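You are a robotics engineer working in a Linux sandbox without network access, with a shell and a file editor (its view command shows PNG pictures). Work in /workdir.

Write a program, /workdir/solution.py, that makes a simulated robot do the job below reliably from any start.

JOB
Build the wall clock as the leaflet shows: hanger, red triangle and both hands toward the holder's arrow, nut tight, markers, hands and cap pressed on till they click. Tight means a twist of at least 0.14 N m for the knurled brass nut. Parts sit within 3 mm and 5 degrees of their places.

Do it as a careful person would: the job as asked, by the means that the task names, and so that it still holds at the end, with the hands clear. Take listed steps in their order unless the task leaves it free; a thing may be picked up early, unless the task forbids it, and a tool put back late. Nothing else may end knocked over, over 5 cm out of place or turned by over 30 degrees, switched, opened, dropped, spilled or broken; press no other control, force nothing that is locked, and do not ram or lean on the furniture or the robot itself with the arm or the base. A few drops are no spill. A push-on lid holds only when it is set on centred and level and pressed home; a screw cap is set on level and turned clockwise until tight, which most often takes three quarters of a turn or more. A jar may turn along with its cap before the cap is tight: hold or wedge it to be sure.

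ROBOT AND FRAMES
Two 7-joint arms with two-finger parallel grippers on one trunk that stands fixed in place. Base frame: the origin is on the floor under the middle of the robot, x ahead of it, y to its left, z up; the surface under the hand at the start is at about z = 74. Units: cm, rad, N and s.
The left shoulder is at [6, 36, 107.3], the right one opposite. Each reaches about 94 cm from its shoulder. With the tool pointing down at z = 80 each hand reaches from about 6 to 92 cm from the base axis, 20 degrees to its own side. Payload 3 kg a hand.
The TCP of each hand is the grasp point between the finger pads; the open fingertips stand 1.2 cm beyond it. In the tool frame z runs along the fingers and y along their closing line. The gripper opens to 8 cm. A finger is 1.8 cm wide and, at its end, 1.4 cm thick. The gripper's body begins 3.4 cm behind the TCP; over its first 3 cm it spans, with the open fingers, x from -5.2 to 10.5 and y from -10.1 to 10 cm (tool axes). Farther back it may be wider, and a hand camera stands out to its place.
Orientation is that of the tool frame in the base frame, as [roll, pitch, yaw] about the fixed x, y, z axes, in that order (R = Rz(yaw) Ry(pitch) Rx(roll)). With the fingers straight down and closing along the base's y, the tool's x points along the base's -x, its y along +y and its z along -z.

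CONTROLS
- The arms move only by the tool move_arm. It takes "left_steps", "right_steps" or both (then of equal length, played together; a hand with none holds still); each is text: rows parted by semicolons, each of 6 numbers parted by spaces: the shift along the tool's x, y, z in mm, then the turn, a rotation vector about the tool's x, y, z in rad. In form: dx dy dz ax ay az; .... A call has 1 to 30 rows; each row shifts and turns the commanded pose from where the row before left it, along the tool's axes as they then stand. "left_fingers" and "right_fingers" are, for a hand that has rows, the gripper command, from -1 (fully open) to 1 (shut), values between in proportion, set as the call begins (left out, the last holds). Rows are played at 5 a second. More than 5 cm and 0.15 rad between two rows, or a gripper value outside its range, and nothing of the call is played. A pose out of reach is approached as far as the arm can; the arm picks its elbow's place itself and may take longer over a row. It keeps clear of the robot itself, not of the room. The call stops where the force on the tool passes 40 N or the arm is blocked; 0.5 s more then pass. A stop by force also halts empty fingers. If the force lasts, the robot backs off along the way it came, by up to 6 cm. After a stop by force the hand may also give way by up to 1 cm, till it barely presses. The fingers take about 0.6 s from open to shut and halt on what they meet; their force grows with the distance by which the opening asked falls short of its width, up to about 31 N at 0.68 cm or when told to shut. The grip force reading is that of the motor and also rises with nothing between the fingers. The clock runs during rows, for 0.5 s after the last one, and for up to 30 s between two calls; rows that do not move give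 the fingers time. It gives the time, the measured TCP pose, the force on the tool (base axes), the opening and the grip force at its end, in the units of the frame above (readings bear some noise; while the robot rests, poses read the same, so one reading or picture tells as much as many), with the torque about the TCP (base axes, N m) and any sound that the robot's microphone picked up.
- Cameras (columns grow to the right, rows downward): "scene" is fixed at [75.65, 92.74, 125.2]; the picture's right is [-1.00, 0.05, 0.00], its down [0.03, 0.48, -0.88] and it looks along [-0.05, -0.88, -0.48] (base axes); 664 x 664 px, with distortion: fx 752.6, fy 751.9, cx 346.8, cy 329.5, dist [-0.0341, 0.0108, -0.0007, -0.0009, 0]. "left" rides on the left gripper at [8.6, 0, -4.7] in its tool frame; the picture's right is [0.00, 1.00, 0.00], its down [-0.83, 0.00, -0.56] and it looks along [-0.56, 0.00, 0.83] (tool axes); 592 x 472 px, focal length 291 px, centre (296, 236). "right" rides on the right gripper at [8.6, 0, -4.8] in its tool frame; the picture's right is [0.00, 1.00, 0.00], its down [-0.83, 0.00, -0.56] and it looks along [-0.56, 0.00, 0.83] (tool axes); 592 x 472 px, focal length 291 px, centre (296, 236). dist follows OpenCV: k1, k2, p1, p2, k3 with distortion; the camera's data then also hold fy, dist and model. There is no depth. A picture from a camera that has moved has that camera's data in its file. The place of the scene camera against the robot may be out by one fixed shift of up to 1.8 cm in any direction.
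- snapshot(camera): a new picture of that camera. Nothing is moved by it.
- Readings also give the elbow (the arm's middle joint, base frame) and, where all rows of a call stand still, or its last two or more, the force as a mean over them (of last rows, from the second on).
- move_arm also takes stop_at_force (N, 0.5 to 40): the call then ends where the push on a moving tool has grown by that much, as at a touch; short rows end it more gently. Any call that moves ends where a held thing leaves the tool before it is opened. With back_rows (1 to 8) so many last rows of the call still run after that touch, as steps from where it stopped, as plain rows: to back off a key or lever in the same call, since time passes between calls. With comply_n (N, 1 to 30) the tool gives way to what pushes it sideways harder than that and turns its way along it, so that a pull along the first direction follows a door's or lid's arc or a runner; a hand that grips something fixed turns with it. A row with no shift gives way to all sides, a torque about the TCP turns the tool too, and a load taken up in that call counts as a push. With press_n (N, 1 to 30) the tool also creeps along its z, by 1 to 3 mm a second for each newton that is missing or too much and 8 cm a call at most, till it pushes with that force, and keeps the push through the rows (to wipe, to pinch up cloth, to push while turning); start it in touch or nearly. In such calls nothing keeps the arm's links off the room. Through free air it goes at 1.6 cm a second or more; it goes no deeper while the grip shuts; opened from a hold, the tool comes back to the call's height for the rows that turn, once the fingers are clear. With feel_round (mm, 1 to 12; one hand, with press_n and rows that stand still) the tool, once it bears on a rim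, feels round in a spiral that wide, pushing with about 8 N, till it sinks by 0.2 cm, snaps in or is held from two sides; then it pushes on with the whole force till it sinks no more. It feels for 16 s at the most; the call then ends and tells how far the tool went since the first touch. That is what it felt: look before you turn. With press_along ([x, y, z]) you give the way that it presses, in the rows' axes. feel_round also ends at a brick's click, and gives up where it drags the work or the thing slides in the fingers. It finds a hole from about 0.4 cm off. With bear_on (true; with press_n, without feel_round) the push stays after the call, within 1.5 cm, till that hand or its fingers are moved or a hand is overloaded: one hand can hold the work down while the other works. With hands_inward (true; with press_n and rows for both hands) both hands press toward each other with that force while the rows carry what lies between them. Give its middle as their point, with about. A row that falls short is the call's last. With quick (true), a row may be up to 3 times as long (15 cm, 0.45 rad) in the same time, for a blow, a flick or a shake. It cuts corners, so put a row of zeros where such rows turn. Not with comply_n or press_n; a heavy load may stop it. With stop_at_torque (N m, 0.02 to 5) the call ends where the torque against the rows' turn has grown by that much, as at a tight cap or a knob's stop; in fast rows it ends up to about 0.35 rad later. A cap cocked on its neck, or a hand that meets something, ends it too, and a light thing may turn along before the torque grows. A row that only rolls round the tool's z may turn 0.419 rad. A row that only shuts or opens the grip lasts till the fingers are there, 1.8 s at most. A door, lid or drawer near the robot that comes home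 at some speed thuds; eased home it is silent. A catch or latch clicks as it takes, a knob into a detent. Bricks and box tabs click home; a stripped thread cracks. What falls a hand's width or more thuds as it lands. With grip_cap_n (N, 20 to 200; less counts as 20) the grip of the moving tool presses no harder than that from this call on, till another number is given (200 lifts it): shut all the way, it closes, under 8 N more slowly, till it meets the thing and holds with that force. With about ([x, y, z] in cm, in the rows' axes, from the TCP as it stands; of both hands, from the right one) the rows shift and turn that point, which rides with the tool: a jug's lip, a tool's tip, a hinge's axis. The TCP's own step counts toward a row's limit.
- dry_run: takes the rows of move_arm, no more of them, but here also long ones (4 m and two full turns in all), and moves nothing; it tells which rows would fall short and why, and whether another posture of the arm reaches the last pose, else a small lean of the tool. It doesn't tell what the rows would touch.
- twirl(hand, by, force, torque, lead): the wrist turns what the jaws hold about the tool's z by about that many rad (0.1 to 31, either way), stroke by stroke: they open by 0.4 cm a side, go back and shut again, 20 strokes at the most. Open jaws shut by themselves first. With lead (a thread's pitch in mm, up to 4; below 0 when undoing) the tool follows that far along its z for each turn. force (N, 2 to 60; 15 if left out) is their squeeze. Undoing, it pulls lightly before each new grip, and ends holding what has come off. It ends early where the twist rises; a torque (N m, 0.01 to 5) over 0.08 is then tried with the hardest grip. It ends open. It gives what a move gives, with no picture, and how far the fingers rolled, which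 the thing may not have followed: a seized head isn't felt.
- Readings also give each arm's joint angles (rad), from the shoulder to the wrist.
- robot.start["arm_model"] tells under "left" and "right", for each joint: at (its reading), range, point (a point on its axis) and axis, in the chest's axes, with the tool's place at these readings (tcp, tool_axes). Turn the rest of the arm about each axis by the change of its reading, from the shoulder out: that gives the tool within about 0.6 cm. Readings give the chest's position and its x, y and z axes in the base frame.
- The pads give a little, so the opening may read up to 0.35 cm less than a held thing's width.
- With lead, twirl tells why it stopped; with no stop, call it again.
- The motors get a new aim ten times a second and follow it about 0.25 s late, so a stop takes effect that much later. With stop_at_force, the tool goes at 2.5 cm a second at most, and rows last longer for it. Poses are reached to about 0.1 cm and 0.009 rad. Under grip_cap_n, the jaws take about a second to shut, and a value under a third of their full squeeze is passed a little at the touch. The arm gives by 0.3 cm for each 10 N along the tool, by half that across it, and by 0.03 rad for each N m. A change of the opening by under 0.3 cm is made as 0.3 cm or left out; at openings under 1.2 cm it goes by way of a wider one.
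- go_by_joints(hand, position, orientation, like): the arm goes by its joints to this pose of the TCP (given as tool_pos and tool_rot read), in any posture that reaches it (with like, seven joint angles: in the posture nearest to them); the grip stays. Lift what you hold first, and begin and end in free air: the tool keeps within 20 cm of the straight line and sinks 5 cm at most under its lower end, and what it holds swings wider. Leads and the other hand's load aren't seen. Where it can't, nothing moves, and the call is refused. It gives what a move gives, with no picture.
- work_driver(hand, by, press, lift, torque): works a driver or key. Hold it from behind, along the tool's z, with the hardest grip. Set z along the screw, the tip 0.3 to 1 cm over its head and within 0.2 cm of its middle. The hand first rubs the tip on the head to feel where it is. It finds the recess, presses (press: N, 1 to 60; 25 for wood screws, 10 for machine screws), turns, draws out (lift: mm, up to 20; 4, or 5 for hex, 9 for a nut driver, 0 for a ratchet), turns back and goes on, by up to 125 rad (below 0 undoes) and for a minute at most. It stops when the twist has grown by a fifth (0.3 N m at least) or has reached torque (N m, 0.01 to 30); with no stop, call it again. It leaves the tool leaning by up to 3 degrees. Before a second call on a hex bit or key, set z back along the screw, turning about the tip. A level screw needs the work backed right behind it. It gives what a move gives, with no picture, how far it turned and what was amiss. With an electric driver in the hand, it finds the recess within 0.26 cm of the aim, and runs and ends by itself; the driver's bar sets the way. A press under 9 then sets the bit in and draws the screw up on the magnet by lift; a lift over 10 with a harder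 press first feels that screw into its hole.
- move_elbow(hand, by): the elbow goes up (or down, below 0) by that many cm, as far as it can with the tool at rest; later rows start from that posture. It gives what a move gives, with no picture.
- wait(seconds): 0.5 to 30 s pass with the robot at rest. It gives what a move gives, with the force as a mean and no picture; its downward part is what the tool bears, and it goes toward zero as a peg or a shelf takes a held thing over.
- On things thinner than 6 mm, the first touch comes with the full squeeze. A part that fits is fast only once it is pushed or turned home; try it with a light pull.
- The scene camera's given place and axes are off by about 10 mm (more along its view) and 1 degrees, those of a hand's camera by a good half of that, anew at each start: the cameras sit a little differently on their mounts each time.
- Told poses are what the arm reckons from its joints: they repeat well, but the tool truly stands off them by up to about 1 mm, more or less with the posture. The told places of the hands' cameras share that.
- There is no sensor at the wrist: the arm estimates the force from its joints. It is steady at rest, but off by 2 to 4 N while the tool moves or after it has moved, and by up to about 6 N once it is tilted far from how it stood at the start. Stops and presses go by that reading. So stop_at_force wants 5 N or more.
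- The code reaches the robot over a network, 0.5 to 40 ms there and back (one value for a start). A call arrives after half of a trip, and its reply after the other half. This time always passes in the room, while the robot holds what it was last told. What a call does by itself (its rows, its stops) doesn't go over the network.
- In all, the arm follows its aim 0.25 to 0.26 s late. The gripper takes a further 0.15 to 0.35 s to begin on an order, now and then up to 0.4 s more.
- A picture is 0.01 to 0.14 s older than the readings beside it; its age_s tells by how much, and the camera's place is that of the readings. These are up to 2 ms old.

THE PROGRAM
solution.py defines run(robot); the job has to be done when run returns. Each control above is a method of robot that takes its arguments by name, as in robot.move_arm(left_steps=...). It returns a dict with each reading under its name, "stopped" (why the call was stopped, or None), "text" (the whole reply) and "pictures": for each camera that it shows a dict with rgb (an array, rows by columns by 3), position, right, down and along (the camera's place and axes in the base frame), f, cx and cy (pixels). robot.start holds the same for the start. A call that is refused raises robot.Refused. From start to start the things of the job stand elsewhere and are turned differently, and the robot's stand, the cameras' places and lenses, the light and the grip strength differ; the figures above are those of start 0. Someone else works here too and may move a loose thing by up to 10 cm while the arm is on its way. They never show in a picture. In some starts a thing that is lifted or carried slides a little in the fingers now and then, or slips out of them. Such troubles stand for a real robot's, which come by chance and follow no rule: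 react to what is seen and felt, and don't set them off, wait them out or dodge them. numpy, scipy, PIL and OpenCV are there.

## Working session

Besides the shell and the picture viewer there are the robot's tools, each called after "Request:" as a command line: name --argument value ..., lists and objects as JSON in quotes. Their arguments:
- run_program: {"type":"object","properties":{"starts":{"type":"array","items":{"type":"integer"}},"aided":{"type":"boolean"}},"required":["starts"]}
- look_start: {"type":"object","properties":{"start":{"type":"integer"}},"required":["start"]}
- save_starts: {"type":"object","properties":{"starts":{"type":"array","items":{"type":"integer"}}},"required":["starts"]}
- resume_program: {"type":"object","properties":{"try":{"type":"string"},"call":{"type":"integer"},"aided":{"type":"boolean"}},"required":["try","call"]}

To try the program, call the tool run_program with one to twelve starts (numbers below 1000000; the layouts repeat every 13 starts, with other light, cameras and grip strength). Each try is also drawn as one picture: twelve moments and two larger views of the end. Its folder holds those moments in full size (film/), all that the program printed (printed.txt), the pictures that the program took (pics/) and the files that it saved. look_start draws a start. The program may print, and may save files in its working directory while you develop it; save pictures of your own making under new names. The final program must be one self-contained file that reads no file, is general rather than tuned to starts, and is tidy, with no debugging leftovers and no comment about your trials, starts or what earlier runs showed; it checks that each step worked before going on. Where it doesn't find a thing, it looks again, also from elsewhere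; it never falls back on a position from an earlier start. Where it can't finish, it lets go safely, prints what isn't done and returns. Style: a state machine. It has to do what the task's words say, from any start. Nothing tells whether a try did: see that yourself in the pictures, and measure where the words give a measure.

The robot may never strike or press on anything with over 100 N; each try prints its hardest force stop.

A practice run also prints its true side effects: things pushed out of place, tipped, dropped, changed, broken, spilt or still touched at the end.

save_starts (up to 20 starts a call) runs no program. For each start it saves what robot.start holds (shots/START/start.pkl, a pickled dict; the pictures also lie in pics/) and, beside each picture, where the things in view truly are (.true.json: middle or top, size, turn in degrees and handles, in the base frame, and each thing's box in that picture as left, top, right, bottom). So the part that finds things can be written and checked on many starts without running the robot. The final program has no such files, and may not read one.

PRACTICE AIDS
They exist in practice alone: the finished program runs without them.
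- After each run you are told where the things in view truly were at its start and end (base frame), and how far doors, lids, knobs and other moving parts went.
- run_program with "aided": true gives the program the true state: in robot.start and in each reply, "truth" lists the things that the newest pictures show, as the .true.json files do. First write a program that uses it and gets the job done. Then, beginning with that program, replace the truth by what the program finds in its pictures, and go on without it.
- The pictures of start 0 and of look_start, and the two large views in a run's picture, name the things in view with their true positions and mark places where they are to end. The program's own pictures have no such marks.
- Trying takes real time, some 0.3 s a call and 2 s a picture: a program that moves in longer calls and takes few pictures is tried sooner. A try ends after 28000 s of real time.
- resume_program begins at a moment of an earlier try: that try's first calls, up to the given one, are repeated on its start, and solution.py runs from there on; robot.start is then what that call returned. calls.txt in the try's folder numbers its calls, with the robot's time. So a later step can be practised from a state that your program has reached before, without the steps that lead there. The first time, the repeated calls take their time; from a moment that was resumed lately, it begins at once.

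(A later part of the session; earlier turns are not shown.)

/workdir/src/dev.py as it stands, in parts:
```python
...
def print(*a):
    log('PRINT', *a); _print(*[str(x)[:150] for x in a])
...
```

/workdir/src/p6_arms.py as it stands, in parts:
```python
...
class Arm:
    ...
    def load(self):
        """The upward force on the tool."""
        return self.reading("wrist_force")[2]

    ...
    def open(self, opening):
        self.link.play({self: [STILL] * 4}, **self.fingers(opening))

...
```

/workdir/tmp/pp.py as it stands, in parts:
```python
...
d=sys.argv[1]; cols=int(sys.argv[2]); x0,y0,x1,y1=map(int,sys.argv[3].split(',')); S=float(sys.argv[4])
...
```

Request:
resume_program --try "067_start55" --call 368 --aided true

```text
start 55: the program ran to its end; ended at 1090 s after 252 calls; force stops 0; side effects: none; picture: runs/090_start55/film.png
truly, at the start (base frame, cm): clock movement middle [81.7, 41.7, 77.4], turned -7.0 degrees; red rubber spacer middle [84.6, -0.6, 75.8], turned -93.0 degrees; blue resin dial middle [61.0, 40.0, 80.5], turned -135.0 degrees; steel washer middle [84.2, -6.6, 75.7], turned -93.0 degrees; knurled brass nut middle [83.9, -12.6, 75.2], turned -93.0 degrees; large gold marker middle [65.1, -1.4, 75.6], turned -102.0 degrees; large gold marker middle [64.2, -5.5, 75.6], turned -102.0 degrees; large gold marker middle [69.4, -2.3, 75.6], turned -102.0 degrees; large gold marker middle [68.5, -6.4, 75.6], turned -102.0 degrees; small white marker middle [63.4, -9.6, 75.6], turned -102.0 degrees; small white marker middle [62.5, -13.7, 75.6], turned -102.0 degrees; small white marker middle [61.6, -17.8, 75.6], turned -102.0 degrees; small white marker middle [60.8, -21.9, 75.6], turned -102.0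 degrees; small white marker middle [67.7, -10.5, 75.6], turned -102.0 degrees; small white marker middle [66.8, -14.6, 75.6], turned -102.0 degrees; small white marker middle [65.9, -18.7, 75.6], turned -102.0 degrees
truly, at the end (base frame, cm): clock movement middle [74.2, 15.0, 78.3], turned -89.0 degrees; blue resin dial middle [72.9, 15.0, 77.8], turned -89.0 degrees; steel washer middle [72.9, 15.0, 78.4], turned -81.0 degrees; knurled brass nut middle [73.0, 15.0, 78.9], turned -95.0 degrees; large gold marker middle [64.2, -5.5, 75.6], turned -102.0 degrees; small white marker middle [63.4, -9.6, 75.6], turned -102.0 degrees; small white marker middle [62.5, -13.7, 75.6], turned -102.0 degrees; small white marker middle [61.6, -17.8, 75.6], turned -102.0 degrees; small white marker middle [60.8, -21.9, 75.6], turned -102.0 degrees; long minute hand middle [78.4, -13.1, 75.2], turned 177.0 degrees; black center cap middle [83.6, -18.6, 75.3], turned -93.0 degrees; parts board middle [81.4, -9.4, 74.8], turned -93.0 degrees; dial stand middle [61.0, 40.0, 77.0], turned -125.0 degrees; marker block middle [65.1, -12.1, 74.7], turned -102.0 degrees; leaflet middle [106.4, 8.9, 87.3], turned -79.0 degrees
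left as -9.0
grip 20.8 rel 33.0 op 1.95 [0.053 0.042 0.043] [0.026 0.04  0.029]
grip 21.0 rel 9.0 op 1.95 [0.122 0.073 0.06 ] [0.029 0.013 0.014]
grip 21.3 rel -7.0 op 1.99 [0.195 0.108 0.072] [0.067 0.055 0.048]
grip 20.8 rel -6.0 op 2.07 [0.1   0.055 0.042] [0.047 0.05  0.086]
grip 21.3 rel -8.0 op 2.11 [0.088 0.075 0.065] [0.068 0.083 0.057]
grip 21.5 rel -6.0 op 2.07 [0.035 0.008 0.018] [0.054 0.055 0.037]
```

```bash
cd /workdir && cp final_085.py solution.py && md5sum solution.py
```

```text
f1914549450a19f17b944d8593081987  solution.py
```

Request:
run_program --starts '[4001,4002,4003,4004,4005,4006,4007,4008,4009,4010,4011,4012]'

```text
start 4001: the program ran to its end; ended at 1270 s after 770 calls; force stops 0; side effects: none; picture: runs/091_start4001/film.png
truly, at the start (base frame, cm): clock movement middle [85.4, 35.6, 77.4], turned -4.0 degrees; red rubber spacer middle [74.9, -11.1, 75.8], turned -91.0 degrees; blue resin dial middle [66.5, 47.3, 80.5], turned -125.0 degrees; steel washer middle [74.8, -17.1, 75.7], turned -91.0 degrees; knurled brass nut middle [74.7, -23.1, 75.2], turned -91.0 degrees; large gold marker middle [58.0, -2.8, 75.6], turned -89.0 degrees; large gold marker middle [58.1, -7.0, 75.6], turned -89.0 degrees; large gold marker middle [62.4, -2.7, 75.6], turned -89.0 degrees; large gold marker middle [62.5, -6.9, 75.6], turned -89.0 degrees; small white marker middle [58.1, -11.2, 75.6], turned -89.0 degrees; small white marker middle [58.1, -15.4, 75.6], turned -89.0 degrees; small white marker middle [58.2, -19.6, 75.6], turned -89.0 degrees; small white marker middle [58.2, -23.8, 75.6], turned -89.0 degrees; small white marker middle [62.5, -11.1, 75.6], turned -89.0 degrees; small white marker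 middle [62.5, -15.3, 75.6], turned -89.0 degrees; small white marker middle [62.6, -19.5, 75.6], turned -89.0 degrees
truly, at the end (base frame, cm): blue resin dial middle [73.0, 15.1, 77.8], turned -90.0 degrees; knurled brass nut middle [73.0, 15.1, 78.9], turned -105.0 degrees; large gold marker middle [80.8, 15.0, 78.5], turned -59.0 degrees; large gold marker middle [72.9, 7.3, 78.5], turned -86.0 degrees; large gold marker middle [73.0, 22.9, 78.5], turned -55.0 degrees; large gold marker middle [65.2, 15.1, 78.5], turned -77.0 degrees; small white marker middle [79.7, 19.0, 78.5], turned -57.0 degrees; small white marker middle [79.7, 11.2, 78.5], turned -63.0 degrees; small white marker middle [76.8, 8.3, 78.5], turned -72.0 degrees; small white marker middle [66.2, 19.0, 78.5], turned -62.0 degrees; small white marker middle [76.9, 21.8, 78.5], turned -56.0 degrees; small white marker middle [69.1, 21.9, 78.5], turned -61.0 degrees; small white marker middle [69.0, 8.4, 78.5], turned -68.0 degrees; small white marker middle [66.2, 11.2, 78.5], turned -66.0 degrees; short hour hand middle [74.9, 15.1, 79.8], turned -91.0 degrees; long minute hand middle [75.9, 15.0, 80.7], turned -91.0 degrees
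the clock is built

start 4002: the program ran to its end; ended at 1237 s after 771 calls; force stops 0; side effects: none; picture: runs/091_start4002/film.png
truly, at the start (base frame, cm): clock movement middle [87.1, 37.5, 77.4], turned -15.0 degrees; red rubber spacer middle [81.3, -6.3, 75.8], turned -78.0 degrees; blue resin dial middle [65.7, 46.4, 80.5], turned -111.0 degrees; steel washer middle [82.6, -12.2, 75.7], turned -78.0 degrees; knurled brass nut middle [83.8, -18.0, 75.2], turned -78.0 degrees; large gold marker middle [62.6, -2.0, 75.6], turned -100.0 degrees; large gold marker middle [61.8, -6.1, 75.6], turned -100.0 degrees; large gold marker middle [66.9, -2.7, 75.6], turned -100.0 degrees; large gold marker middle [66.2, -6.9, 75.6], turned -100.0 degrees; small white marker middle [61.1, -10.3, 75.6], turned -100.0 degrees; small white marker middle [60.4, -14.4, 75.6], turned -100.0 degrees; small white marker middle [59.6, -18.5, 75.6], turned -100.0 degrees; small white marker middle [58.9, -22.7, 75.6], turned -100.0 degrees; small white marker middle [65.4, -11.0, 75.6], turned -100.0 degrees; small white marker middle [64.7, -15.2, 75.6], turned -100.0 degrees; small white marker middle [64.0, -19.3, 75.6], turned -100.0 degrees
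truly, at the end (base frame, cm): blue resin dial middle [73.1, 14.9, 77.8], turned -91.0 degrees; knurled brass nut middle [73.1, 15.0, 78.9], turned -83.0 degrees; large gold marker middle [80.9, 14.8, 78.5], turned -135.0 degrees; large gold marker middle [73.0, 7.1, 78.5], turned -102.0 degrees; large gold marker middle [73.2, 22.7, 78.5], turned -70.0 degrees; large gold marker middle [65.3, 15.1, 78.5], turned -78.0 degrees; small white marker middle [79.9, 18.7, 78.5], turned -75.0 degrees; small white marker middle [79.8, 10.9, 78.5], turned -79.0 degrees; small white marker middle [76.9, 8.1, 78.5], turned -87.0 degrees; small white marker middle [66.4, 18.9, 78.5], turned -78.0 degrees; small white marker middle [77.1, 21.6, 78.5], turned -72.0 degrees; small white marker middle [69.3, 21.8, 78.5], turned -77.0 degrees; small white marker middle [69.1, 8.3, 78.5], turned -85.0 degrees; small white marker middle [66.3, 11.1, 78.5], turned -67.0 degrees; short hour hand middle [74.9, 15.0, 79.8], turned -91.0 degrees; long minute hand middle [75.9, 15.0, 80.7], turned -91.0 degrees
hour hand: the hour hand is no longer where it was
the clock is built

start 4003: the program ran to its end; ended at 1211 s after 738 calls; force stops 0; side effects: none; picture: runs/091_start4003/film.png
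truly, at the start (base frame, cm): clock movement middle [82.8, 40.5, 77.4], turned -19.0 degrees; red rubber spacer middle [86.6, -8.5, 75.8], turned -92.0 degrees; blue resin dial middle [64.5, 40.4, 80.5], turned -70.0 degrees; steel washer middle [86.3, -14.5, 75.7], turned -92.0 degrees; knurled brass nut middle [86.1, -20.5, 75.2], turned -92.0 degrees; large gold marker middle [64.9, -9.6, 75.6], turned -97.0 degrees; large gold marker middle [64.5, -13.7, 75.6], turned -97.0 degrees; large gold marker middle [69.3, -10.1, 75.6], turned -97.0 degrees; large gold marker middle [68.8, -14.2, 75.6], turned -97.0 degrees; small white marker middle [64.0, -17.9, 75.6], turned -97.0 degrees; small white marker middle [63.5, -22.1, 75.6], turned -97.0 degrees; small white marker middle [63.0, -26.3, 75.6], turned -97.0 degrees; small white marker middle [62.6, -30.4, 75.6], turned -97.0 degrees; small white marker middle [68.4, -18.4, 75.6], turned -97.0 degrees; small white marker middle [67.9, -22.6, 75.6], turned -97.0 degrees; small white marker middle [67.4, -26.8, 75.6], turned -97.0 degrees
truly, at the end (base frame, cm): blue resin dial middle [73.0, 15.1, 77.8], turned -90.0 degrees; knurled brass nut middle [73.1, 15.0, 78.9], turned -106.0 degrees; large gold marker middle [80.8, 15.0, 78.5], turned -60.0 degrees; large gold marker middle [72.9, 7.3, 78.5], turned -86.0 degrees; large gold marker middle [73.0, 22.9, 78.5], turned -53.0 degrees; large gold marker middle [65.2, 15.1, 78.5], turned -77.0 degrees; small white marker middle [79.8, 18.9, 78.5], turned -73.0 degrees; small white marker middle [79.7, 11.1, 78.5], turned -62.0 degrees; small white marker middle [76.8, 8.3, 78.5], turned -72.0 degrees; small white marker middle [66.3, 19.0, 78.5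], turned -60.0 degrees; small white marker middle [76.9, 21.8, 78.5], turned -71.0 degrees; small white marker middle [69.1, 21.9, 78.5], turned -57.0 degrees; small white marker middle [69.0, 8.3, 78.5], turned -69.0 degrees; small white marker middle [66.2, 11.2, 78.5], turned -62.0 degrees; short hour hand middle [74.9, 15.0, 79.8], turned -91.0 degrees; long minute hand middle [75.9, 15.0, 80.7], turned -90.0 degrees
the clock is built

start 4004: the program ran to its end; ended at 887 s after 471 calls; force stops 0; side effects: none; picture: runs/091_start4004/film.png
truly, at the start (base frame, cm): clock movement middle [80.4, 40.3, 77.4], turned -22.0 degrees; red rubber spacer middle [83.4, -7.6, 75.8], turned -92.0 degrees; blue resin dial middle [63.3, 42.1, 80.5], turned -84.0 degrees; steel washer middle [83.3, -13.6, 75.7], turned -92.0 degrees; knurled brass nut middle [83.1, -19.6, 75.2], turned -92.0 degrees; large gold marker middle [64.7, -4.8, 75.6], turned -100.0 degrees; large gold marker middle [63.9, -9.0, 75.6], turned -100.0 degrees; large gold marker middle [69.0, -5.6, 75.6], turned -100.0 degrees; large gold marker middle [68.2, -9.8, 75.6], turned -100.0 degrees; small white marker middle [63.1, -13.1, 75.6], turned -100.0 degrees; small white marker middle [62.4, -17.2, 75.6], turned -100.0 degrees; small white marker middle [61.6, -21.4, 75.6], turned -100.0 degrees; small white marker middle [60.9, -25.5, 75.6], turned -100.0 degrees; small white marker middle [67.5, -13.9, 75.6], turned -100.0 degrees; small white marker middle [66.7, -18.0, 75.6], turned -100.0 degrees; small white marker middle [65.9, -22.2, 75.6], turned -100.0 degrees
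truly, at the end (base frame, cm): blue resin dial middle [73.1, 15.0, 77.8], turned -91.0 degrees; small white marker middle [61.6, -21.4, 75.6], turned -100.0 degrees; small white marker middle [60.9, -25.5, 75.6], turned -100.0 degrees; small white marker middle [65.2, -26.3, 75.6], turned -100.0 degrees; dial stand middle [63.3, 42.1, 77.0], turned -74.0 degrees
nut: the right arm was stopped: stopped in row 9 (right hand): the held thing left the tool; the commanded pose is now the measured one
nut: the nut is nowhere in sight
nut: the nut is nowhere in sight
nut: the nut is nowhere in sight
nut: the nut is nowhere in sight
not done: nut, running the nut down, aligning the dial, tightening the nut, gold marker, gold marker, gold marker, gold marker, pressing the gold markers, white marker, white marker, white marker, white marker, white marker, white marker, white marker, white marker, pressing the white markers, hour hand, minute hand, cap, last inspection

start 4005: the program ran to its end; ended at 1411 s after 830 calls; force stops 0; side effects: none; picture: runs/091_start4005/film.png
truly, at the start (base frame, cm): clock movement middle [87.0, 35.8, 77.4], turned -45.0 degrees; red rubber spacer middle [85.9, -9.3, 75.8], turned -97.0 degrees; blue resin dial middle [64.6, 37.0, 80.5], turned -92.0 degrees; steel washer middle [85.1, -15.3, 75.7], turned -97.0 degrees; knurled brass nut middle [84.4, -21.2, 75.2], turned -97.0 degrees; large gold marker middle [64.7, -8.1, 75.6], turned -85.0 degrees; large gold marker middle [65.0, -12.3, 75.6], turned -85.0 degrees; large gold marker middle [69.1, -7.8, 75.6], turned -85.0 degrees; large gold marker middle [69.4, -12.0, 75.6], turned -85.0 degrees; small white marker middle [65.4, -16.5, 75.6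], turned -85.0 degrees; small white marker middle [65.7, -20.7, 75.6], turned -85.0 degrees; small white marker middle [66.0, -24.9, 75.6], turned -85.0 degrees; small white marker middle [66.4, -29.1, 75.6], turned -85.0 degrees; small white marker middle [69.7, -16.1, 75.6], turned -85.0 degrees; small white marker middle [70.1, -20.3, 75.6], turned -85.0 degrees; small white marker middle [70.4, -24.5, 75.6], turned -85.0 degrees
truly, at the end (base frame, cm): blue resin dial middle [73.1, 15.0, 77.8], turned -91.0 degrees; knurled brass nut middle [73.0, 15.0, 78.9], turned -115.0 degrees; large gold marker middle [80.9, 14.8, 78.5], turned -60.0 degrees; large gold marker middle [72.9, 7.2, 78.5], turned -72.0 degrees; large gold marker middle [73.2, 22.8, 78.5], turned -56.0 degrees; large gold marker middle [65.3, 15.1, 78.5], turned -63.0 degrees; small white marker middle [79.9, 18.8, 78.5], turned -58.0 degrees; small white marker middle [77.1, 21.7, 78.5], turned -57.0 degrees; small white marker middle [76.9, 8.2, 78.5], turned -56.0 degrees; small white marker middle [66.4, 19.0, 78.5], turned -46.0 degrees; small white marker middle [69.3, 21.8, 78.5], turned -131.0 degrees; small white marker middle [79.8, 11.0, 78.5], turned -63.0 degrees; small white marker middle [69.1, 8.3, 78.5], turned -53.0 degrees; small white marker middle [66.2, 11.2, 78.5], turned -51.0 degrees; short hour hand middle [74.9, 15.0, 79.8], turned -91.0 degrees; long minute hand middle [75.9, 14.9, 80.7], turned -91.0 degrees
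washer: the right arm was stopped: stopped in row 6 (right hand): the held thing left the tool; the commanded pose is now the measured one
white marker: the left arm was stopped: stopped in row 15 (left hand): the held thing left the tool; the commanded pose is now the measured one
the clock is built

start 4006: the program ran to its end; ended at 1409 s after 888 calls; force stops 0; side effects: none; picture: runs/091_start4006/film.png
truly, at the start (base frame, cm): clock movement middle [86.8, 37.9, 77.4], turned -18.0 degrees; red rubber spacer middle [84.8, -3.5, 75.8], turned -88.0 degrees; blue resin dial middle [66.9, 44.7, 80.5], turned -129.0 degrees; steel washer middle [85.0, -9.5, 75.7], turned -88.0 degrees; knurled brass nut middle [85.2, -15.5, 75.2], turned -88.0 degrees; large gold marker middle [60.4, -0.5, 75.6], turned -91.0 degrees; large gold marker middle [60.3, -4.7, 75.6], turned -91.0 degrees; large gold marker middle [64.8, -0.6, 75.6], turned -91.0 degrees; large gold marker middle [64.7, -4.8, 75.6], turned -91.0 degrees; small white marker middle [60.3, -8.9, 75.6], turned -91.0 degrees; small white marker middle [60.2, -13.1, 75.6], turned -91.0 degrees; small white marker middle [60.1, -17.3, 75.6], turned -91.0 degrees; small white marker middle [60.0, -21.5, 75.6], turned -91.0 degrees; small white marker middle [64.7, -9.0, 75.6], turned -91.0 degrees; small white marker middle [64.6, -13.2, 75.6], turned -91.0 degrees; small white marker middle [64.5, -17.4, 75.6], turned -91.0 degrees
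truly, at the end (base frame, cm): blue resin dial middle [73.0, 15.1, 77.8], turned -89.0 degrees; knurled brass nut middle [73.0, 15.0, 78.9], turned -98.0 degrees; large gold marker middle [80.8, 15.1, 78.5], turned -74.0 degrees; large gold marker middle [73.1, 7.3, 78.5], turned -87.0 degrees; large gold marker middle [72.9, 22.9, 78.5], turned -55.0 degrees; large gold marker middle [65.2, 15.0, 78.5], turned -78.0 degrees; small white marker middle [79.7, 19.0, 78.5], turned -57.0 degrees; small white marker middle [79.8, 11.2, 78.5], turned -63.0 degrees; small white marker middle [77.0, 8.3, 78.5], turned -72.0 degrees; small white marker middle [66.2, 18.9, 78.5], turned -62.0 degrees; small white marker middle [76.8, 21.8, 78.5], turned -71.0 degrees; small white marker middle [69.0, 21.8, 78.5], turned -61.0 degrees; small white marker middle [69.2, 8.3, 78.5], turned -69.0 degrees; small white marker middle [66.3, 11.1, 78.9], turned -94.0 degrees; short hour hand middle [74.9, 15.0, 79.8], turned -90.0 degrees; long minute hand middle [75.9, 15.0, 80.7], turned -91.0 degrees
white marker: the right arm was stopped: stopped in row 8 (right hand): the held thing left the tool; the commanded pose is now the measured one
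white marker: the white marker is not in the fingers
pressing the white markers: a marker did not click
pressing the white markers: a marker did not click
the clock is built

start 4007: the program ran to its end; ended at 1236 s after 768 calls; force stops 0; side effects: none; picture: runs/091_start4007/film.png
truly, at the start (base frame, cm): clock movement middle [81.7, 41.7, 77.4], turned -7.0 degrees; red rubber spacer middle [84.6, -0.6, 75.8], turned -93.0 degrees; blue resin dial middle [61.0, 40.0, 80.5], turned -135.0 degrees; steel washer middle [84.2, -6.6, 75.7], turned -93.0 degrees; knurled brass nut middle [83.9, -12.6, 75.2], turned -93.0 degrees; large gold marker middle [65.1, -1.4, 75.6], turned -102.0 degrees; large gold marker middle [64.2, -5.5, 75.6], turned -102.0 degrees; large gold marker middle [69.4, -2.3, 75.6], turned -102.0 degrees; large gold marker middle [68.5, -6.4, 75.6], turned -102.0 degrees; small white marker middle [63.4, -9.6, 75.6], turned -102.0 degrees; small white marker middle [62.5, -13.7, 75.6], turned -102.0 degrees; small white marker middle [61.6, -17.8, 75.6], turned -102.0 degrees; small white marker middle [60.8, -21.9, 75.6], turned -102.0 degrees; small white marker middle [67.7, -10.5, 75.6], turned -102.0 degrees; small white marker middle [66.8, -14.6, 75.6], turned -102.0 degrees; small white marker middle [65.9, -18.7, 75.6], turned -102.0 degrees
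truly, at the end (base frame, cm): blue resin dial middle [72.9, 15.0, 77.8], turned -91.0 degrees; knurled brass nut middle [73.0, 15.0, 78.9], turned -106.0 degrees; large gold marker middle [80.7, 14.8, 78.5], turned -134.0 degrees; large gold marker middle [72.8, 7.2, 78.5], turned -101.0 degrees; large gold marker middle [73.1, 22.8, 78.5], turned -114.0 degrees; large gold marker middle [65.1, 15.2, 78.5], turned -77.0 degrees; small white marker middle [79.8, 18.8, 78.5], turned -72.0 degrees; small white marker middle [79.6, 11.0, 78.5], turned -79.0 degrees; small white marker middle [76.7, 8.2, 78.5], turned -87.0 degrees; small white marker middle [66.3, 19.0, 78.5], turned -75.0 degrees; small white marker middle [77.0, 21.7, 78.5], turned -72.0 degrees; small white marker middle [69.2, 21.8, 78.5], turned -76.0 degrees; small white marker middle [68.9, 8.3, 78.5], turned -84.0 degrees; small white marker middle [66.1, 11.2, 78.5], turned -81.0 degrees; short hour hand middle [74.9, 14.9, 79.8], turned -93.0 degrees; long minute hand middle [75.9, 15.0, 80.7], turned -91.0 degrees
the clock is built

start 4008: the program ran to its end; ended at 1330 s after 804 calls; force stops 0; side effects: none; picture: runs/091_start4008/film.png
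truly, at the start (base frame, cm): clock movement middle [84.4, 42.8, 77.4], turned -38.0 degrees; red rubber spacer middle [80.0, -9.6, 75.8], turned -80.0 degrees; blue resin dial middle [64.9, 35.5, 80.5], turned -94.0 degrees; steel washer middle [81.1, -15.5, 75.7], turned -80.0 degrees; knurled brass nut middle [82.2, -21.4, 75.2], turned -80.0 degrees; large gold marker middle [59.4, -5.5, 75.6], turned -86.0 degrees; large gold marker middle [59.6, -9.7, 75.6], turned -86.0 degrees; large gold marker middle [63.8, -5.3, 75.6], turned -86.0 degrees; large gold marker middle [64.0, -9.5, 75.6], turned -86.0 degrees; small white marker middle [59.9, -13.9, 75.6], turned -86.0 degrees; small white marker middle [60.1, -18.1, 75.6], turned -86.0 degrees; small white marker middle [60.4, -22.3, 75.6], turned -86.0 degrees; small white marker middle [60.7, -26.5, 75.6], turned -86.0 degrees; small white marker middle [64.3, -13.7, 75.6], turned -86.0 degrees; small white marker middle [64.5, -17.8, 75.6], turned -86.0 degrees; small white marker middle [64.8, -22.0, 75.6], turned -86.0 degrees
truly, at the end (base frame, cm): blue resin dial middle [73.1, 15.1, 77.8], turned -90.0 degrees; knurled brass nut middle [73.1, 15.1, 78.9], turned -90.0 degrees; large gold marker middle [80.9, 15.1, 78.5], turned -74.0 degrees; large gold marker middle [73.0, 7.3, 78.5], turned -86.0 degrees; large gold marker middle [73.2, 22.9, 78.5], turned -55.0 degrees; large gold marker middle [65.3, 15.2, 78.5], turned -62.0 degrees; small white marker middle [79.9, 19.0, 78.5], turned -58.0 degrees; small white marker middle [79.8, 11.2, 78.5], turned -64.0 degrees; small white marker middle [76.9, 8.3, 78.5], turned -72.0 degrees; small white marker middle [66.4, 19.1, 78.5], turned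 -46.0 degrees; small white marker middle [77.1, 21.8, 78.5], turned -57.0 degrees; small white marker middle [69.3, 21.9, 78.5], turned -63.0 degrees; small white marker middle [69.1, 8.4, 78.5], turned -70.0 degrees; small white marker middle [66.3, 11.3, 78.5], turned -52.0 degrees; short hour hand middle [74.9, 15.1, 79.8], turned -90.0 degrees; long minute hand middle [75.9, 15.1, 80.7], turned -90.0 degrees
gold marker: the left arm was stopped: stopped in row 3 (left hand): the held thing left the tool; the commanded pose is now the measured one
minute hand: the right arm was stopped: stopped in row 12 (right hand): the held thing left the tool; the commanded pose is now the measured one
the clock is built

start 4009: the program ran to its end; ended at 1281 s after 807 calls; force stops 0; side effects: none; picture: runs/091_start4009/film.png
truly, at the start (base frame, cm): clock movement middle [86.9, 34.6, 77.4], turned -16.0 degrees; red rubber spacer middle [84.6, -5.6, 75.8], turned -91.0 degrees; blue resin dial middle [64.2, 39.2, 80.5], turned -129.0 degrees; steel washer middle [84.5, -11.6, 75.7], turned -91.0 degrees; knurled brass nut middle [84.5, -17.6, 75.2], turned -91.0 degrees; large gold marker middle [59.1, -1.3, 75.6], turned -87.0 degrees; large gold marker middle [59.3, -5.5, 75.6], turned -87.0 degrees; large gold marker middle [63.5, -1.1, 75.6], turned -87.0 degrees; large gold marker middle [63.7, -5.3, 75.6], turned -87.0 degrees; small white marker middle [59.5, -9.7, 75.6], turned -87.0 degrees; small white marker middle [59.8, -13.9, 75.6], turned -87.0 degrees; small white marker middle [60.0, -18.1, 75.6], turned -87.0 degrees; small white marker middle [60.2, -22.3, 75.6], turned -87.0 degrees; small white marker middle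 [63.9, -9.5, 75.6], turned -87.0 degrees; small white marker middle [64.1, -13.7, 75.6], turned -87.0 degrees; small white marker middle [64.4, -17.9, 75.6], turned -87.0 degrees
truly, at the end (base frame, cm): blue resin dial middle [73.1, 15.0, 77.8], turned -89.0 degrees; knurled brass nut middle [73.1, 15.0, 78.9], turned -105.0 degrees; large gold marker middle [80.9, 15.1, 78.5], turned -59.0 degrees; large gold marker middle [73.2, 7.2, 78.5], turned -86.0 degrees; large gold marker middle [73.0, 22.8, 78.5], turned -55.0 degrees; large gold marker middle [65.3, 15.0, 78.5], turned -79.0 degrees; small white marker middle [79.8, 19.0, 78.5], turned -57.0 degrees; small white marker middle [79.9, 11.2, 78.5], turned -64.0 degrees; small white marker middle [77.1, 8.3, 78.5], turned -72.0 degrees; small white marker middle [66.3, 18.9, 78.5], turned -60.0 degrees; small white marker middle [76.9, 21.8, 78.5], turned -56.0 degrees; small white marker middle [69.1, 21.7, 78.5], turned -61.0 degrees; small white marker middle [69.3, 8.2, 78.5], turned -70.0 degrees; small white marker middle [66.4, 11.1, 78.5], turned 19.0 degrees; short hour hand middle [74.9, 15.0, 79.8], turned -90.0 degrees; long minute hand middle [75.9, 15.0, 80.7], turned -90.0 degrees
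white marker: the right arm was stopped: stopped in row 3 (right hand): the held thing left the tool; the commanded pose is now the measured one
white marker: the white marker is not in the fingers
white marker: the right arm was stopped: stopped in row 9 (right hand): the held thing left the tool; the commanded pose is now the measured one
the clock is built

start 4010: the program ran to its end; ended at 1201 s after 729 calls; force stops 0; side effects: none; picture: runs/091_start4010/film.png
truly, at the start (base frame, cm): clock movement middle [88.9, 35.9, 77.4], turned -14.0 degrees; red rubber spacer middle [81.8, -10.6, 75.8], turned -93.0 degrees; blue resin dial middle [62.0, 43.3, 80.5], turned -105.0 degrees; steel washer middle [81.5, -16.6, 75.7], turned -93.0 degrees; knurled brass nut middle [81.2, -22.6, 75.2], turned -93.0 degrees; large gold marker middle [59.7, -4.2, 75.6], turned -83.0 degrees; large gold marker middle [60.2, -8.4, 75.6], turned -83.0 degrees; large gold marker middle [64.1, -3.7, 75.6], turned -83.0 degrees; large gold marker middle [64.6, -7.9, 75.6], turned -83.0 degrees; small white marker middle [60.7, -12.6, 75.6], turned -83.0 degrees; small white marker middle [61.2, -16.8, 75.6], turned -83.0 degrees; small white marker middle [61.7, -20.9, 75.6], turned -83.0 degrees; small white marker middle [62.1, -25.1, 75.6], turned -83.0 degrees; small white marker middle [65.1, -12.1, 75.6], turned -83.0 degrees; small white marker middle [65.5, -16.3, 75.6], turned -83.0 degrees; small white marker middle [66.0, -20.4, 75.6], turned -83.0 degrees
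truly, at the end (base frame, cm): blue resin dial middle [73.0, 14.9, 77.8], turned -92.0 degrees; knurled brass nut middle [73.1, 15.0, 78.9], turned -112.0 degrees; large gold marker middle [80.8, 14.7, 78.5], turned -59.0 degrees; large gold marker middle [72.8, 7.1, 78.5], turned -70.0 degrees; large gold marker middle [73.2, 22.7, 78.5], turned -54.0 degrees; large gold marker middle [65.2, 15.1, 78.5], turned -62.0 degrees; small white marker middle [79.9, 18.6, 78.5], turned -59.0 degrees; small white marker middle [79.7, 10.8, 78.5], turned -64.0 degrees; small white marker middle [76.7, 8.1, 78.5], turned -69.0 degrees; small white marker middle [66.4, 19.0, 78.5], turned -47.0 degrees; small white marker middle [77.1, 21.6, 78.5], turned -56.0 degrees; small white marker middle [69.3, 21.8, 78.5], turned -60.0 degrees; small white marker middle [68.9, 8.3, 78.5], turned -68.0 degrees; small white marker middle [66.1, 11.2, 78.5], turned -51.0 degrees; short hour hand middle [74.9, 14.9, 79.8], turned -91.0 degrees; long minute hand middle [75.9, 14.9, 80.7], turned -92.0 degrees
the clock is built

start 4011: the program ran to its end; ended at 1273 s after 780 calls; force stops 0; side effects: none; picture: runs/091_start4011/film.png
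truly, at the start (base frame, cm): clock movement middle [85.5, 40.0, 77.4], turned -2.0 degrees; red rubber spacer middle [85.2, -5.8, 75.8], turned -86.0 degrees; blue resin dial middle [68.3, 45.7, 80.5], turned -63.0 degrees; steel washer middle [85.5, -11.8, 75.7], turned -86.0 degrees; knurled brass nut middle [85.9, -17.8, 75.2], turned -86.0 degrees; large gold marker middle [66.3, -3.9, 75.6], turned -93.0 degrees; large gold marker middle [66.0, -8.1, 75.6], turned -93.0 degrees; large gold marker middle [70.7, -4.2, 75.6], turned -93.0 degrees; large gold marker middle [70.4, -8.4, 75.6], turned -93.0 degrees; small white marker middle [65.8, -12.3, 75.6], turned -93.0 degrees; small white marker middle [65.6, -16.5, 75.6], turned -93.0 degrees; small white marker middle [65.3, -20.7, 75.6], turned -93.0 degrees; small white marker middle [65.1, -24.9, 75.6], turned -93.0 degrees; small white marker middle [70.2, -12.6, 75.6], turned -93.0 degrees; small white marker middle [70.0, -16.7, 75.6], turned -93.0 degrees; small white marker middle [69.7, -20.9, 75.6], turned -93.0 degrees
truly, at the end (base frame, cm): blue resin dial middle [73.1, 15.0, 77.8], turned -91.0 degrees; knurled brass nut middle [73.1, 15.0, 78.9], turned -106.0 degrees; large gold marker middle [80.9, 14.8, 78.5], turned -60.0 degrees; large gold marker middle [72.9, 7.2, 78.5], turned -87.0 degrees; large gold marker middle [73.2, 22.8, 78.5], turned -70.0 degrees; large gold marker middle [65.3, 15.2, 78.5], turned -77.0 degrees; small white marker middle [79.9, 18.7, 78.5], turned -73.0 degrees; small white marker middle [79.7, 10.9, 78.5], turned -63.0 degrees; small white marker middle [76.8, 8.1, 78.5], turned -73.0 degrees; small white marker middle [66.4, 19.0, 78.5], turned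 -59.0 degrees; small white marker middle [77.1, 21.6, 78.5], turned -71.0 degrees; small white marker middle [69.3, 21.8, 78.5], turned -61.0 degrees; small white marker middle [69.0, 8.3, 78.5], turned -69.0 degrees; small white marker middle [66.2, 11.2, 78.5], turned -66.0 degrees; short hour hand middle [74.9, 15.0, 79.8], turned -91.0 degrees; long minute hand middle [75.9, 14.9, 80.7], turned -91.0 degrees
the clock is built

start 4012: the program ran to its end; ended at 1179 s after 725 calls; force stops 0; side effects: none; picture: runs/091_start4012/film.png
truly, at the start (base frame, cm): clock movement middle [86.3, 35.2, 77.4], turned -55.0 degrees; red rubber spacer middle [84.1, -6.6, 75.8], turned -93.0 degrees; blue resin dial middle [66.0, 41.6, 80.5], turned -99.0 degrees; steel washer middle [83.8, -12.6, 75.7], turned -93.0 degrees; knurled brass nut middle [83.5, -18.6, 75.2], turned -93.0 degrees; large gold marker middle [59.5, -5.1, 75.6], turned -74.0 degrees; large gold marker middle [60.7, -9.1, 75.6], turned -74.0 degrees; large gold marker middle [63.8, -3.9, 75.6], turned -74.0 degrees; large gold marker middle [64.9, -7.9, 75.6], turned -74.0 degrees; small white marker middle [61.9, -13.2, 75.6], turned -74.0 degrees; small white marker middle [63.1, -17.2, 75.6], turned -74.0 degrees; small white marker middle [64.3, -21.2, 75.6], turned -74.0 degrees; small white marker middle [65.5, -25.3, 75.6], turned -74.0 degrees; small white marker middle [66.1, -11.9, 75.6], turned -74.0 degrees; small white marker middle [67.3, -16.0, 75.6], turned -74.0 degrees; small white marker middle [68.5, -20.0, 75.6], turned -74.0 degrees
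truly, at the end (base frame, cm): blue resin dial middle [73.1, 14.9, 77.8], turned -91.0 degrees; knurled brass nut middle [73.1, 14.9, 78.9], turned -118.0 degrees; large gold marker middle [80.9, 14.9, 78.5], turned -44.0 degrees; large gold marker middle [73.1, 7.1, 78.5], turned -71.0 degrees; large gold marker middle [73.2, 22.7, 78.5], turned -55.0 degrees; large gold marker middle [65.3, 15.0, 78.5], turned -64.0 degrees; small white marker middle [79.9, 18.8, 78.5], turned -42.0 degrees; small white marker middle [79.8, 11.0, 78.5], turned -48.0 degrees; small white marker middle [77.0, 8.1, 78.5], turned -57.0 degrees; small white marker middle [66.4, 18.9, 78.5], turned -46.0 degrees; small white marker middle [77.1, 21.7, 78.5], turned -40.0 degrees; small white marker middle [69.3, 21.7, 78.5], turned -45.0 degrees; small white marker middle [69.2, 8.2, 78.5], turned -54.0 degrees; small white marker middle [66.3, 11.1, 78.5], turned -51.0 degrees; short hour hand middle [74.9, 14.9, 79.8], turned -91.0 degrees; long minute hand middle [75.9, 14.9, 80.7], turned -91.0 degrees
the clock is built
```

```bash
cd /workdir && cat tmp/pp.py; ls runs/091_start4006/pics | grep png | tail -62 | tr '\n' ' '; echo; grep -n snapshot runs/091_start4006/calls.txt | tail -62 | awk '{printf "%s@%s ", $1, $2}' | sed -E 's/[0-9]+://g'
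```

```text
import sys,cv2,glob,numpy as np
d=sys.argv[1]; cols=int(sys.argv[2]); x0,y0,x1,y1=map(int,sys.argv[3].split(',')); S=float(sys.argv[4])
ims=[]
for n in sys.argv[5:]:
    f=glob.glob(f'runs/{d}/pics/{int(n):03d}_*.png')[0]
    im=cv2.resize(cv2.imread(f)[y0:y1,x0:x1],None,fx=S,fy=S,interpolation=cv2.INTER_CUBIC)
    cv2.putText(im,n,(4,16),0,.6,(0,255,255),2); ims.append(im)
H,W=ims[0].shape[:2]; rows=(len(ims)+cols-1)//cols
M=np.zeros((rows*H,cols*W,3),np.uint8)
for k,i in enumerate(ims): M[k//cols*H:k//cols*H+H,k%cols*W:k%cols*W+W]=i
cv2.imwrite('tmp/a.png',M)
647_right.png 649_right.png 654_right.png 657_right.png 659_right.png 665_right.png 667_right.png 671_right.png 677_right.png 680_right.png 682_right.png 688_right.png 690_right.png 694_right.png 698_right.png 702_right.png 707_right.png 710_right.png 712_right.png 721_right.png 725_right.png 727_right.png 733_right.png 737_right.png 739_right.png 745_right.png 747_right.png 752_right.png 756_left.png 821_left.png 835_left.png 850_right.png 854_right.png 856_right.png 862_right.png 864_right.png 868_right.png 870_right.png 872_right.png 874_right.png 876_right.png 878_right.png 885_right.png 888_right.png 890_right.png 896_right.png 898_right.png 902_right.png 904_right.png 906_right.png 908_right.png 910_right.png 912_right.png 914_right.png 921_right.png 924_right.png 926_right.png 932_right.png 934_right.png 941_right.png 944_left.png 946_left.png 
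595@981.7 597@983.2 602@989.6 605@994.2 607@995.6 613@1005.9 615@1007.3 619@1011.7 624@1017.8 627@1022.3 629@1023.7 635@1035.8 637@1037.2 641@1041.8 645@1045.4 649@1049.3 654@1055.6 657@1060.8 659@1062.3 667@1075.5 671@1082.2 673@1083.8 679@1094.5 683@1100.3 685@1101.9 691@1112.2 693@1113.8 698@1120.5 701@1130.8 765@1228.6 779@1248.0 793@1273.1 797@1280.3 799@1281.8 805@1291.9 807@1293.5 811@1302.2 813@1303.6 815@1305.0 817@1306.5 819@1307.9 821@1309.3 827@1316.7 830@1322.1 832@1323.5 838@1334.5 840@1336.3 844@1343.8 846@1345.3 848@1346.8 850@1348.3 852@1349.8 854@1351.2 856@1352.7 863@1360.7 866@1365.9 868@1367.3 874@1379.2 876@1380.8 882@1391.0 885@1401.4 887@1404.8 
```

```bash
cd /workdir && python tmp/pp.py 091_start4006 3 136,150,456,450 1.4 737 745 747 752 756 946
```

```text
(no output)
```

View /workdir/tmp/a.png

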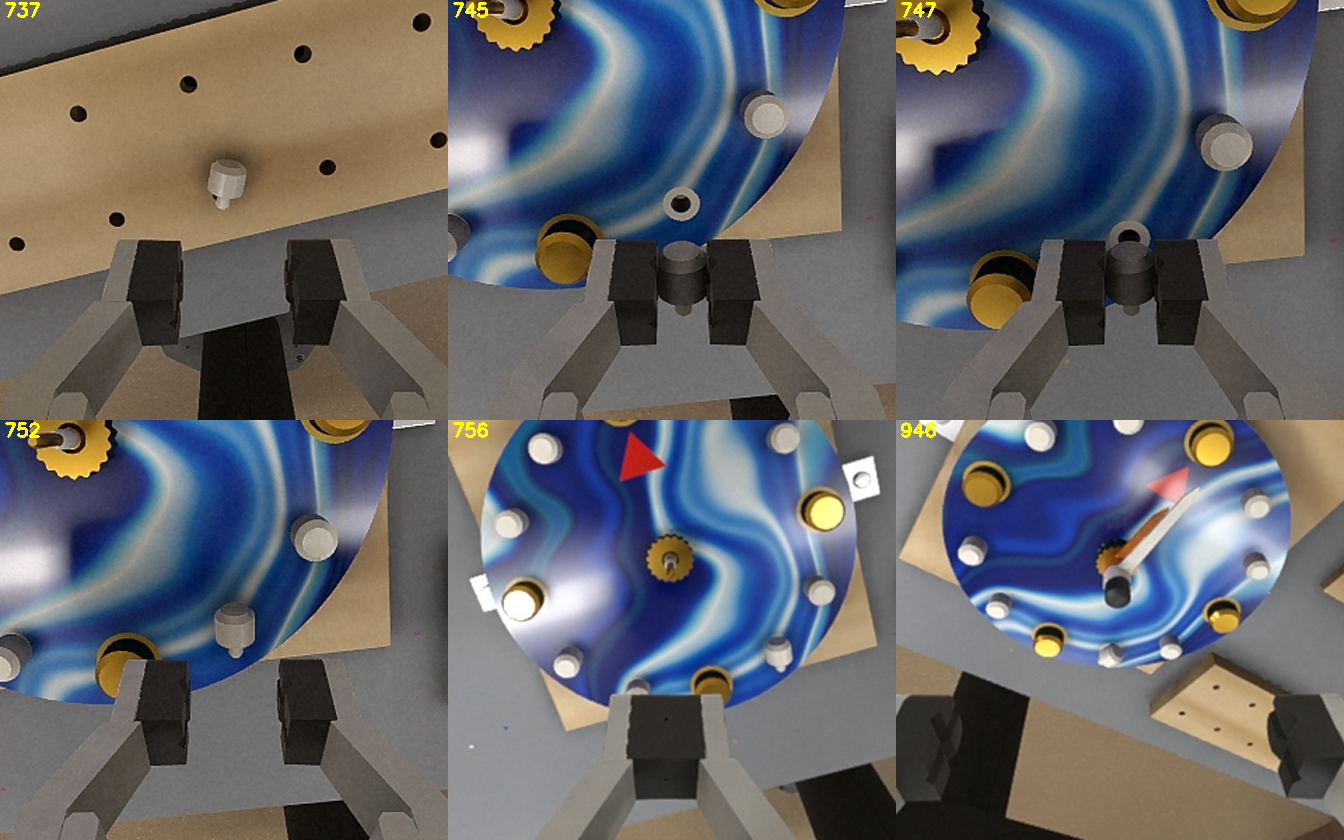

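```bash
cd /workdir && python tmp/pp.py 091_start4006 4 156,130,436,400 1.2 707 710 712 721 725 727 733 739 && cp tmp/a.png tmp/b.png; grep -c "did not click" runs/*/printed.txt | grep -v ":0"; sed -n '652,688p' runs/091_start4006/calls.txt | awk '{printf "%s:%s ",$1,substr($4,1,4)}'; echo; ls runs/091_start4004/pics | grep png | sed -n '68,100p' | tr '\n' ' '
```

```text
runs/031_start19/printed.txt:2
runs/091_start4006/printed.txt:2
652:move 653:move 654:snap 655:dry_ 656:move 657:snap 658:move 659:snap 660:move 661:move 662:move 663:dry_ 664:move 665:move 666:move 667:snap 668:go_b 669:dry_ 670:move 671:snap 672:move 673:snap 674:move 675:move 676:move 677:move 678:move 679:snap 680:go_b 681:dry_ 682:move 683:snap 684:move 685:snap 686:move 687:move 688:move 
201_right.png 206_left.png 207_right.png 212_left.png 216_right.png 218_right.png 225_right.png 227_right.png 232_right.png 236_right.png 238_right.png 246_right.png 250_right.png 252_right.png 254_right.png 256_right.png 258_right.png 260_right.png 263_right.png 265_right.png 267_right.png 269_right.png 271_right.png 273_right.png 275_right.png 278_right.png 280_right.png 282_right.png 286_left.png 289_left.png 292_right.png 294_right.png 296_right.png 
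```

View /workdir/tmp/b.png

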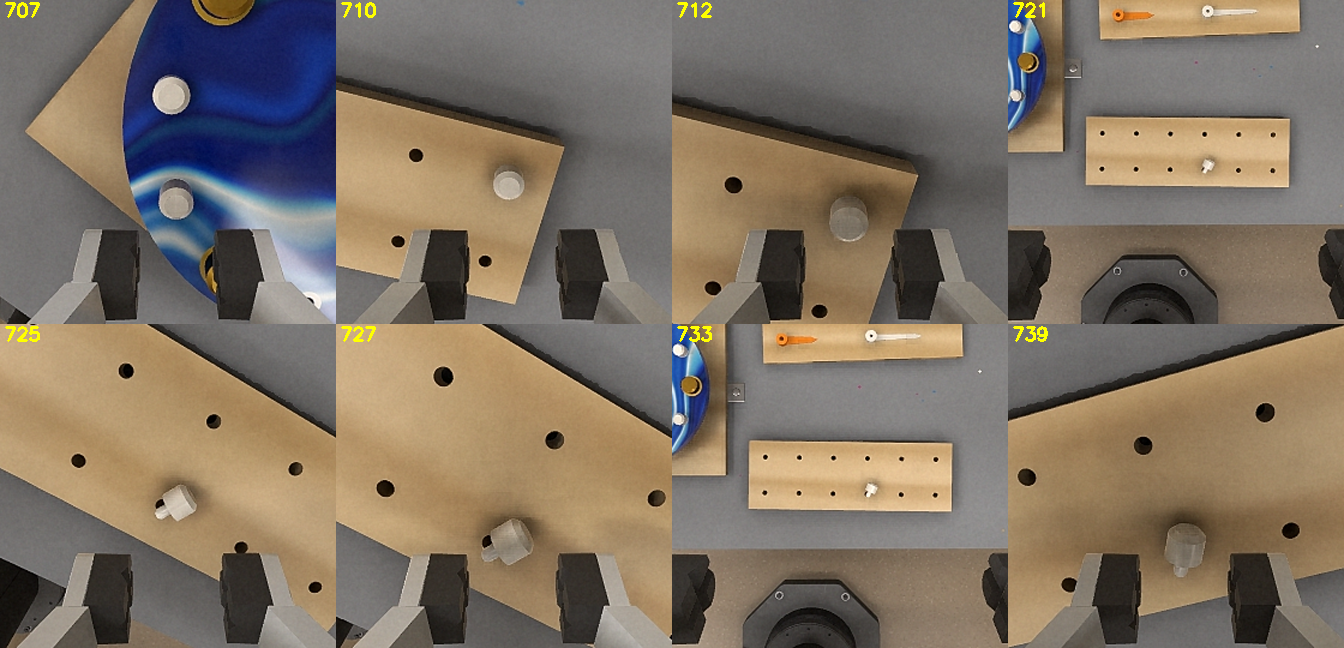

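```bash
cd /workdir && python tmp/pp.py 091_start4004 3 0,0,592,472 0.85 238 246 250 252 254 256 258 260 263; for f in runs/091_start4004/pics/{246,250,252}_right.json; do python -c "
import json,sys; d=json.load(open('$f')); print(d.get('position'), d.get('along'))"; done
```

```text
[65.65, -9.88, 117.2] [-0.0003, -0.0029, -1.0]
[76.65, -8.68, 99.22] [0.0056, 0.0021, -1.0]
[80.79, -11.94, 89.67] [-0.0012, 0.0004, -1.0]
```

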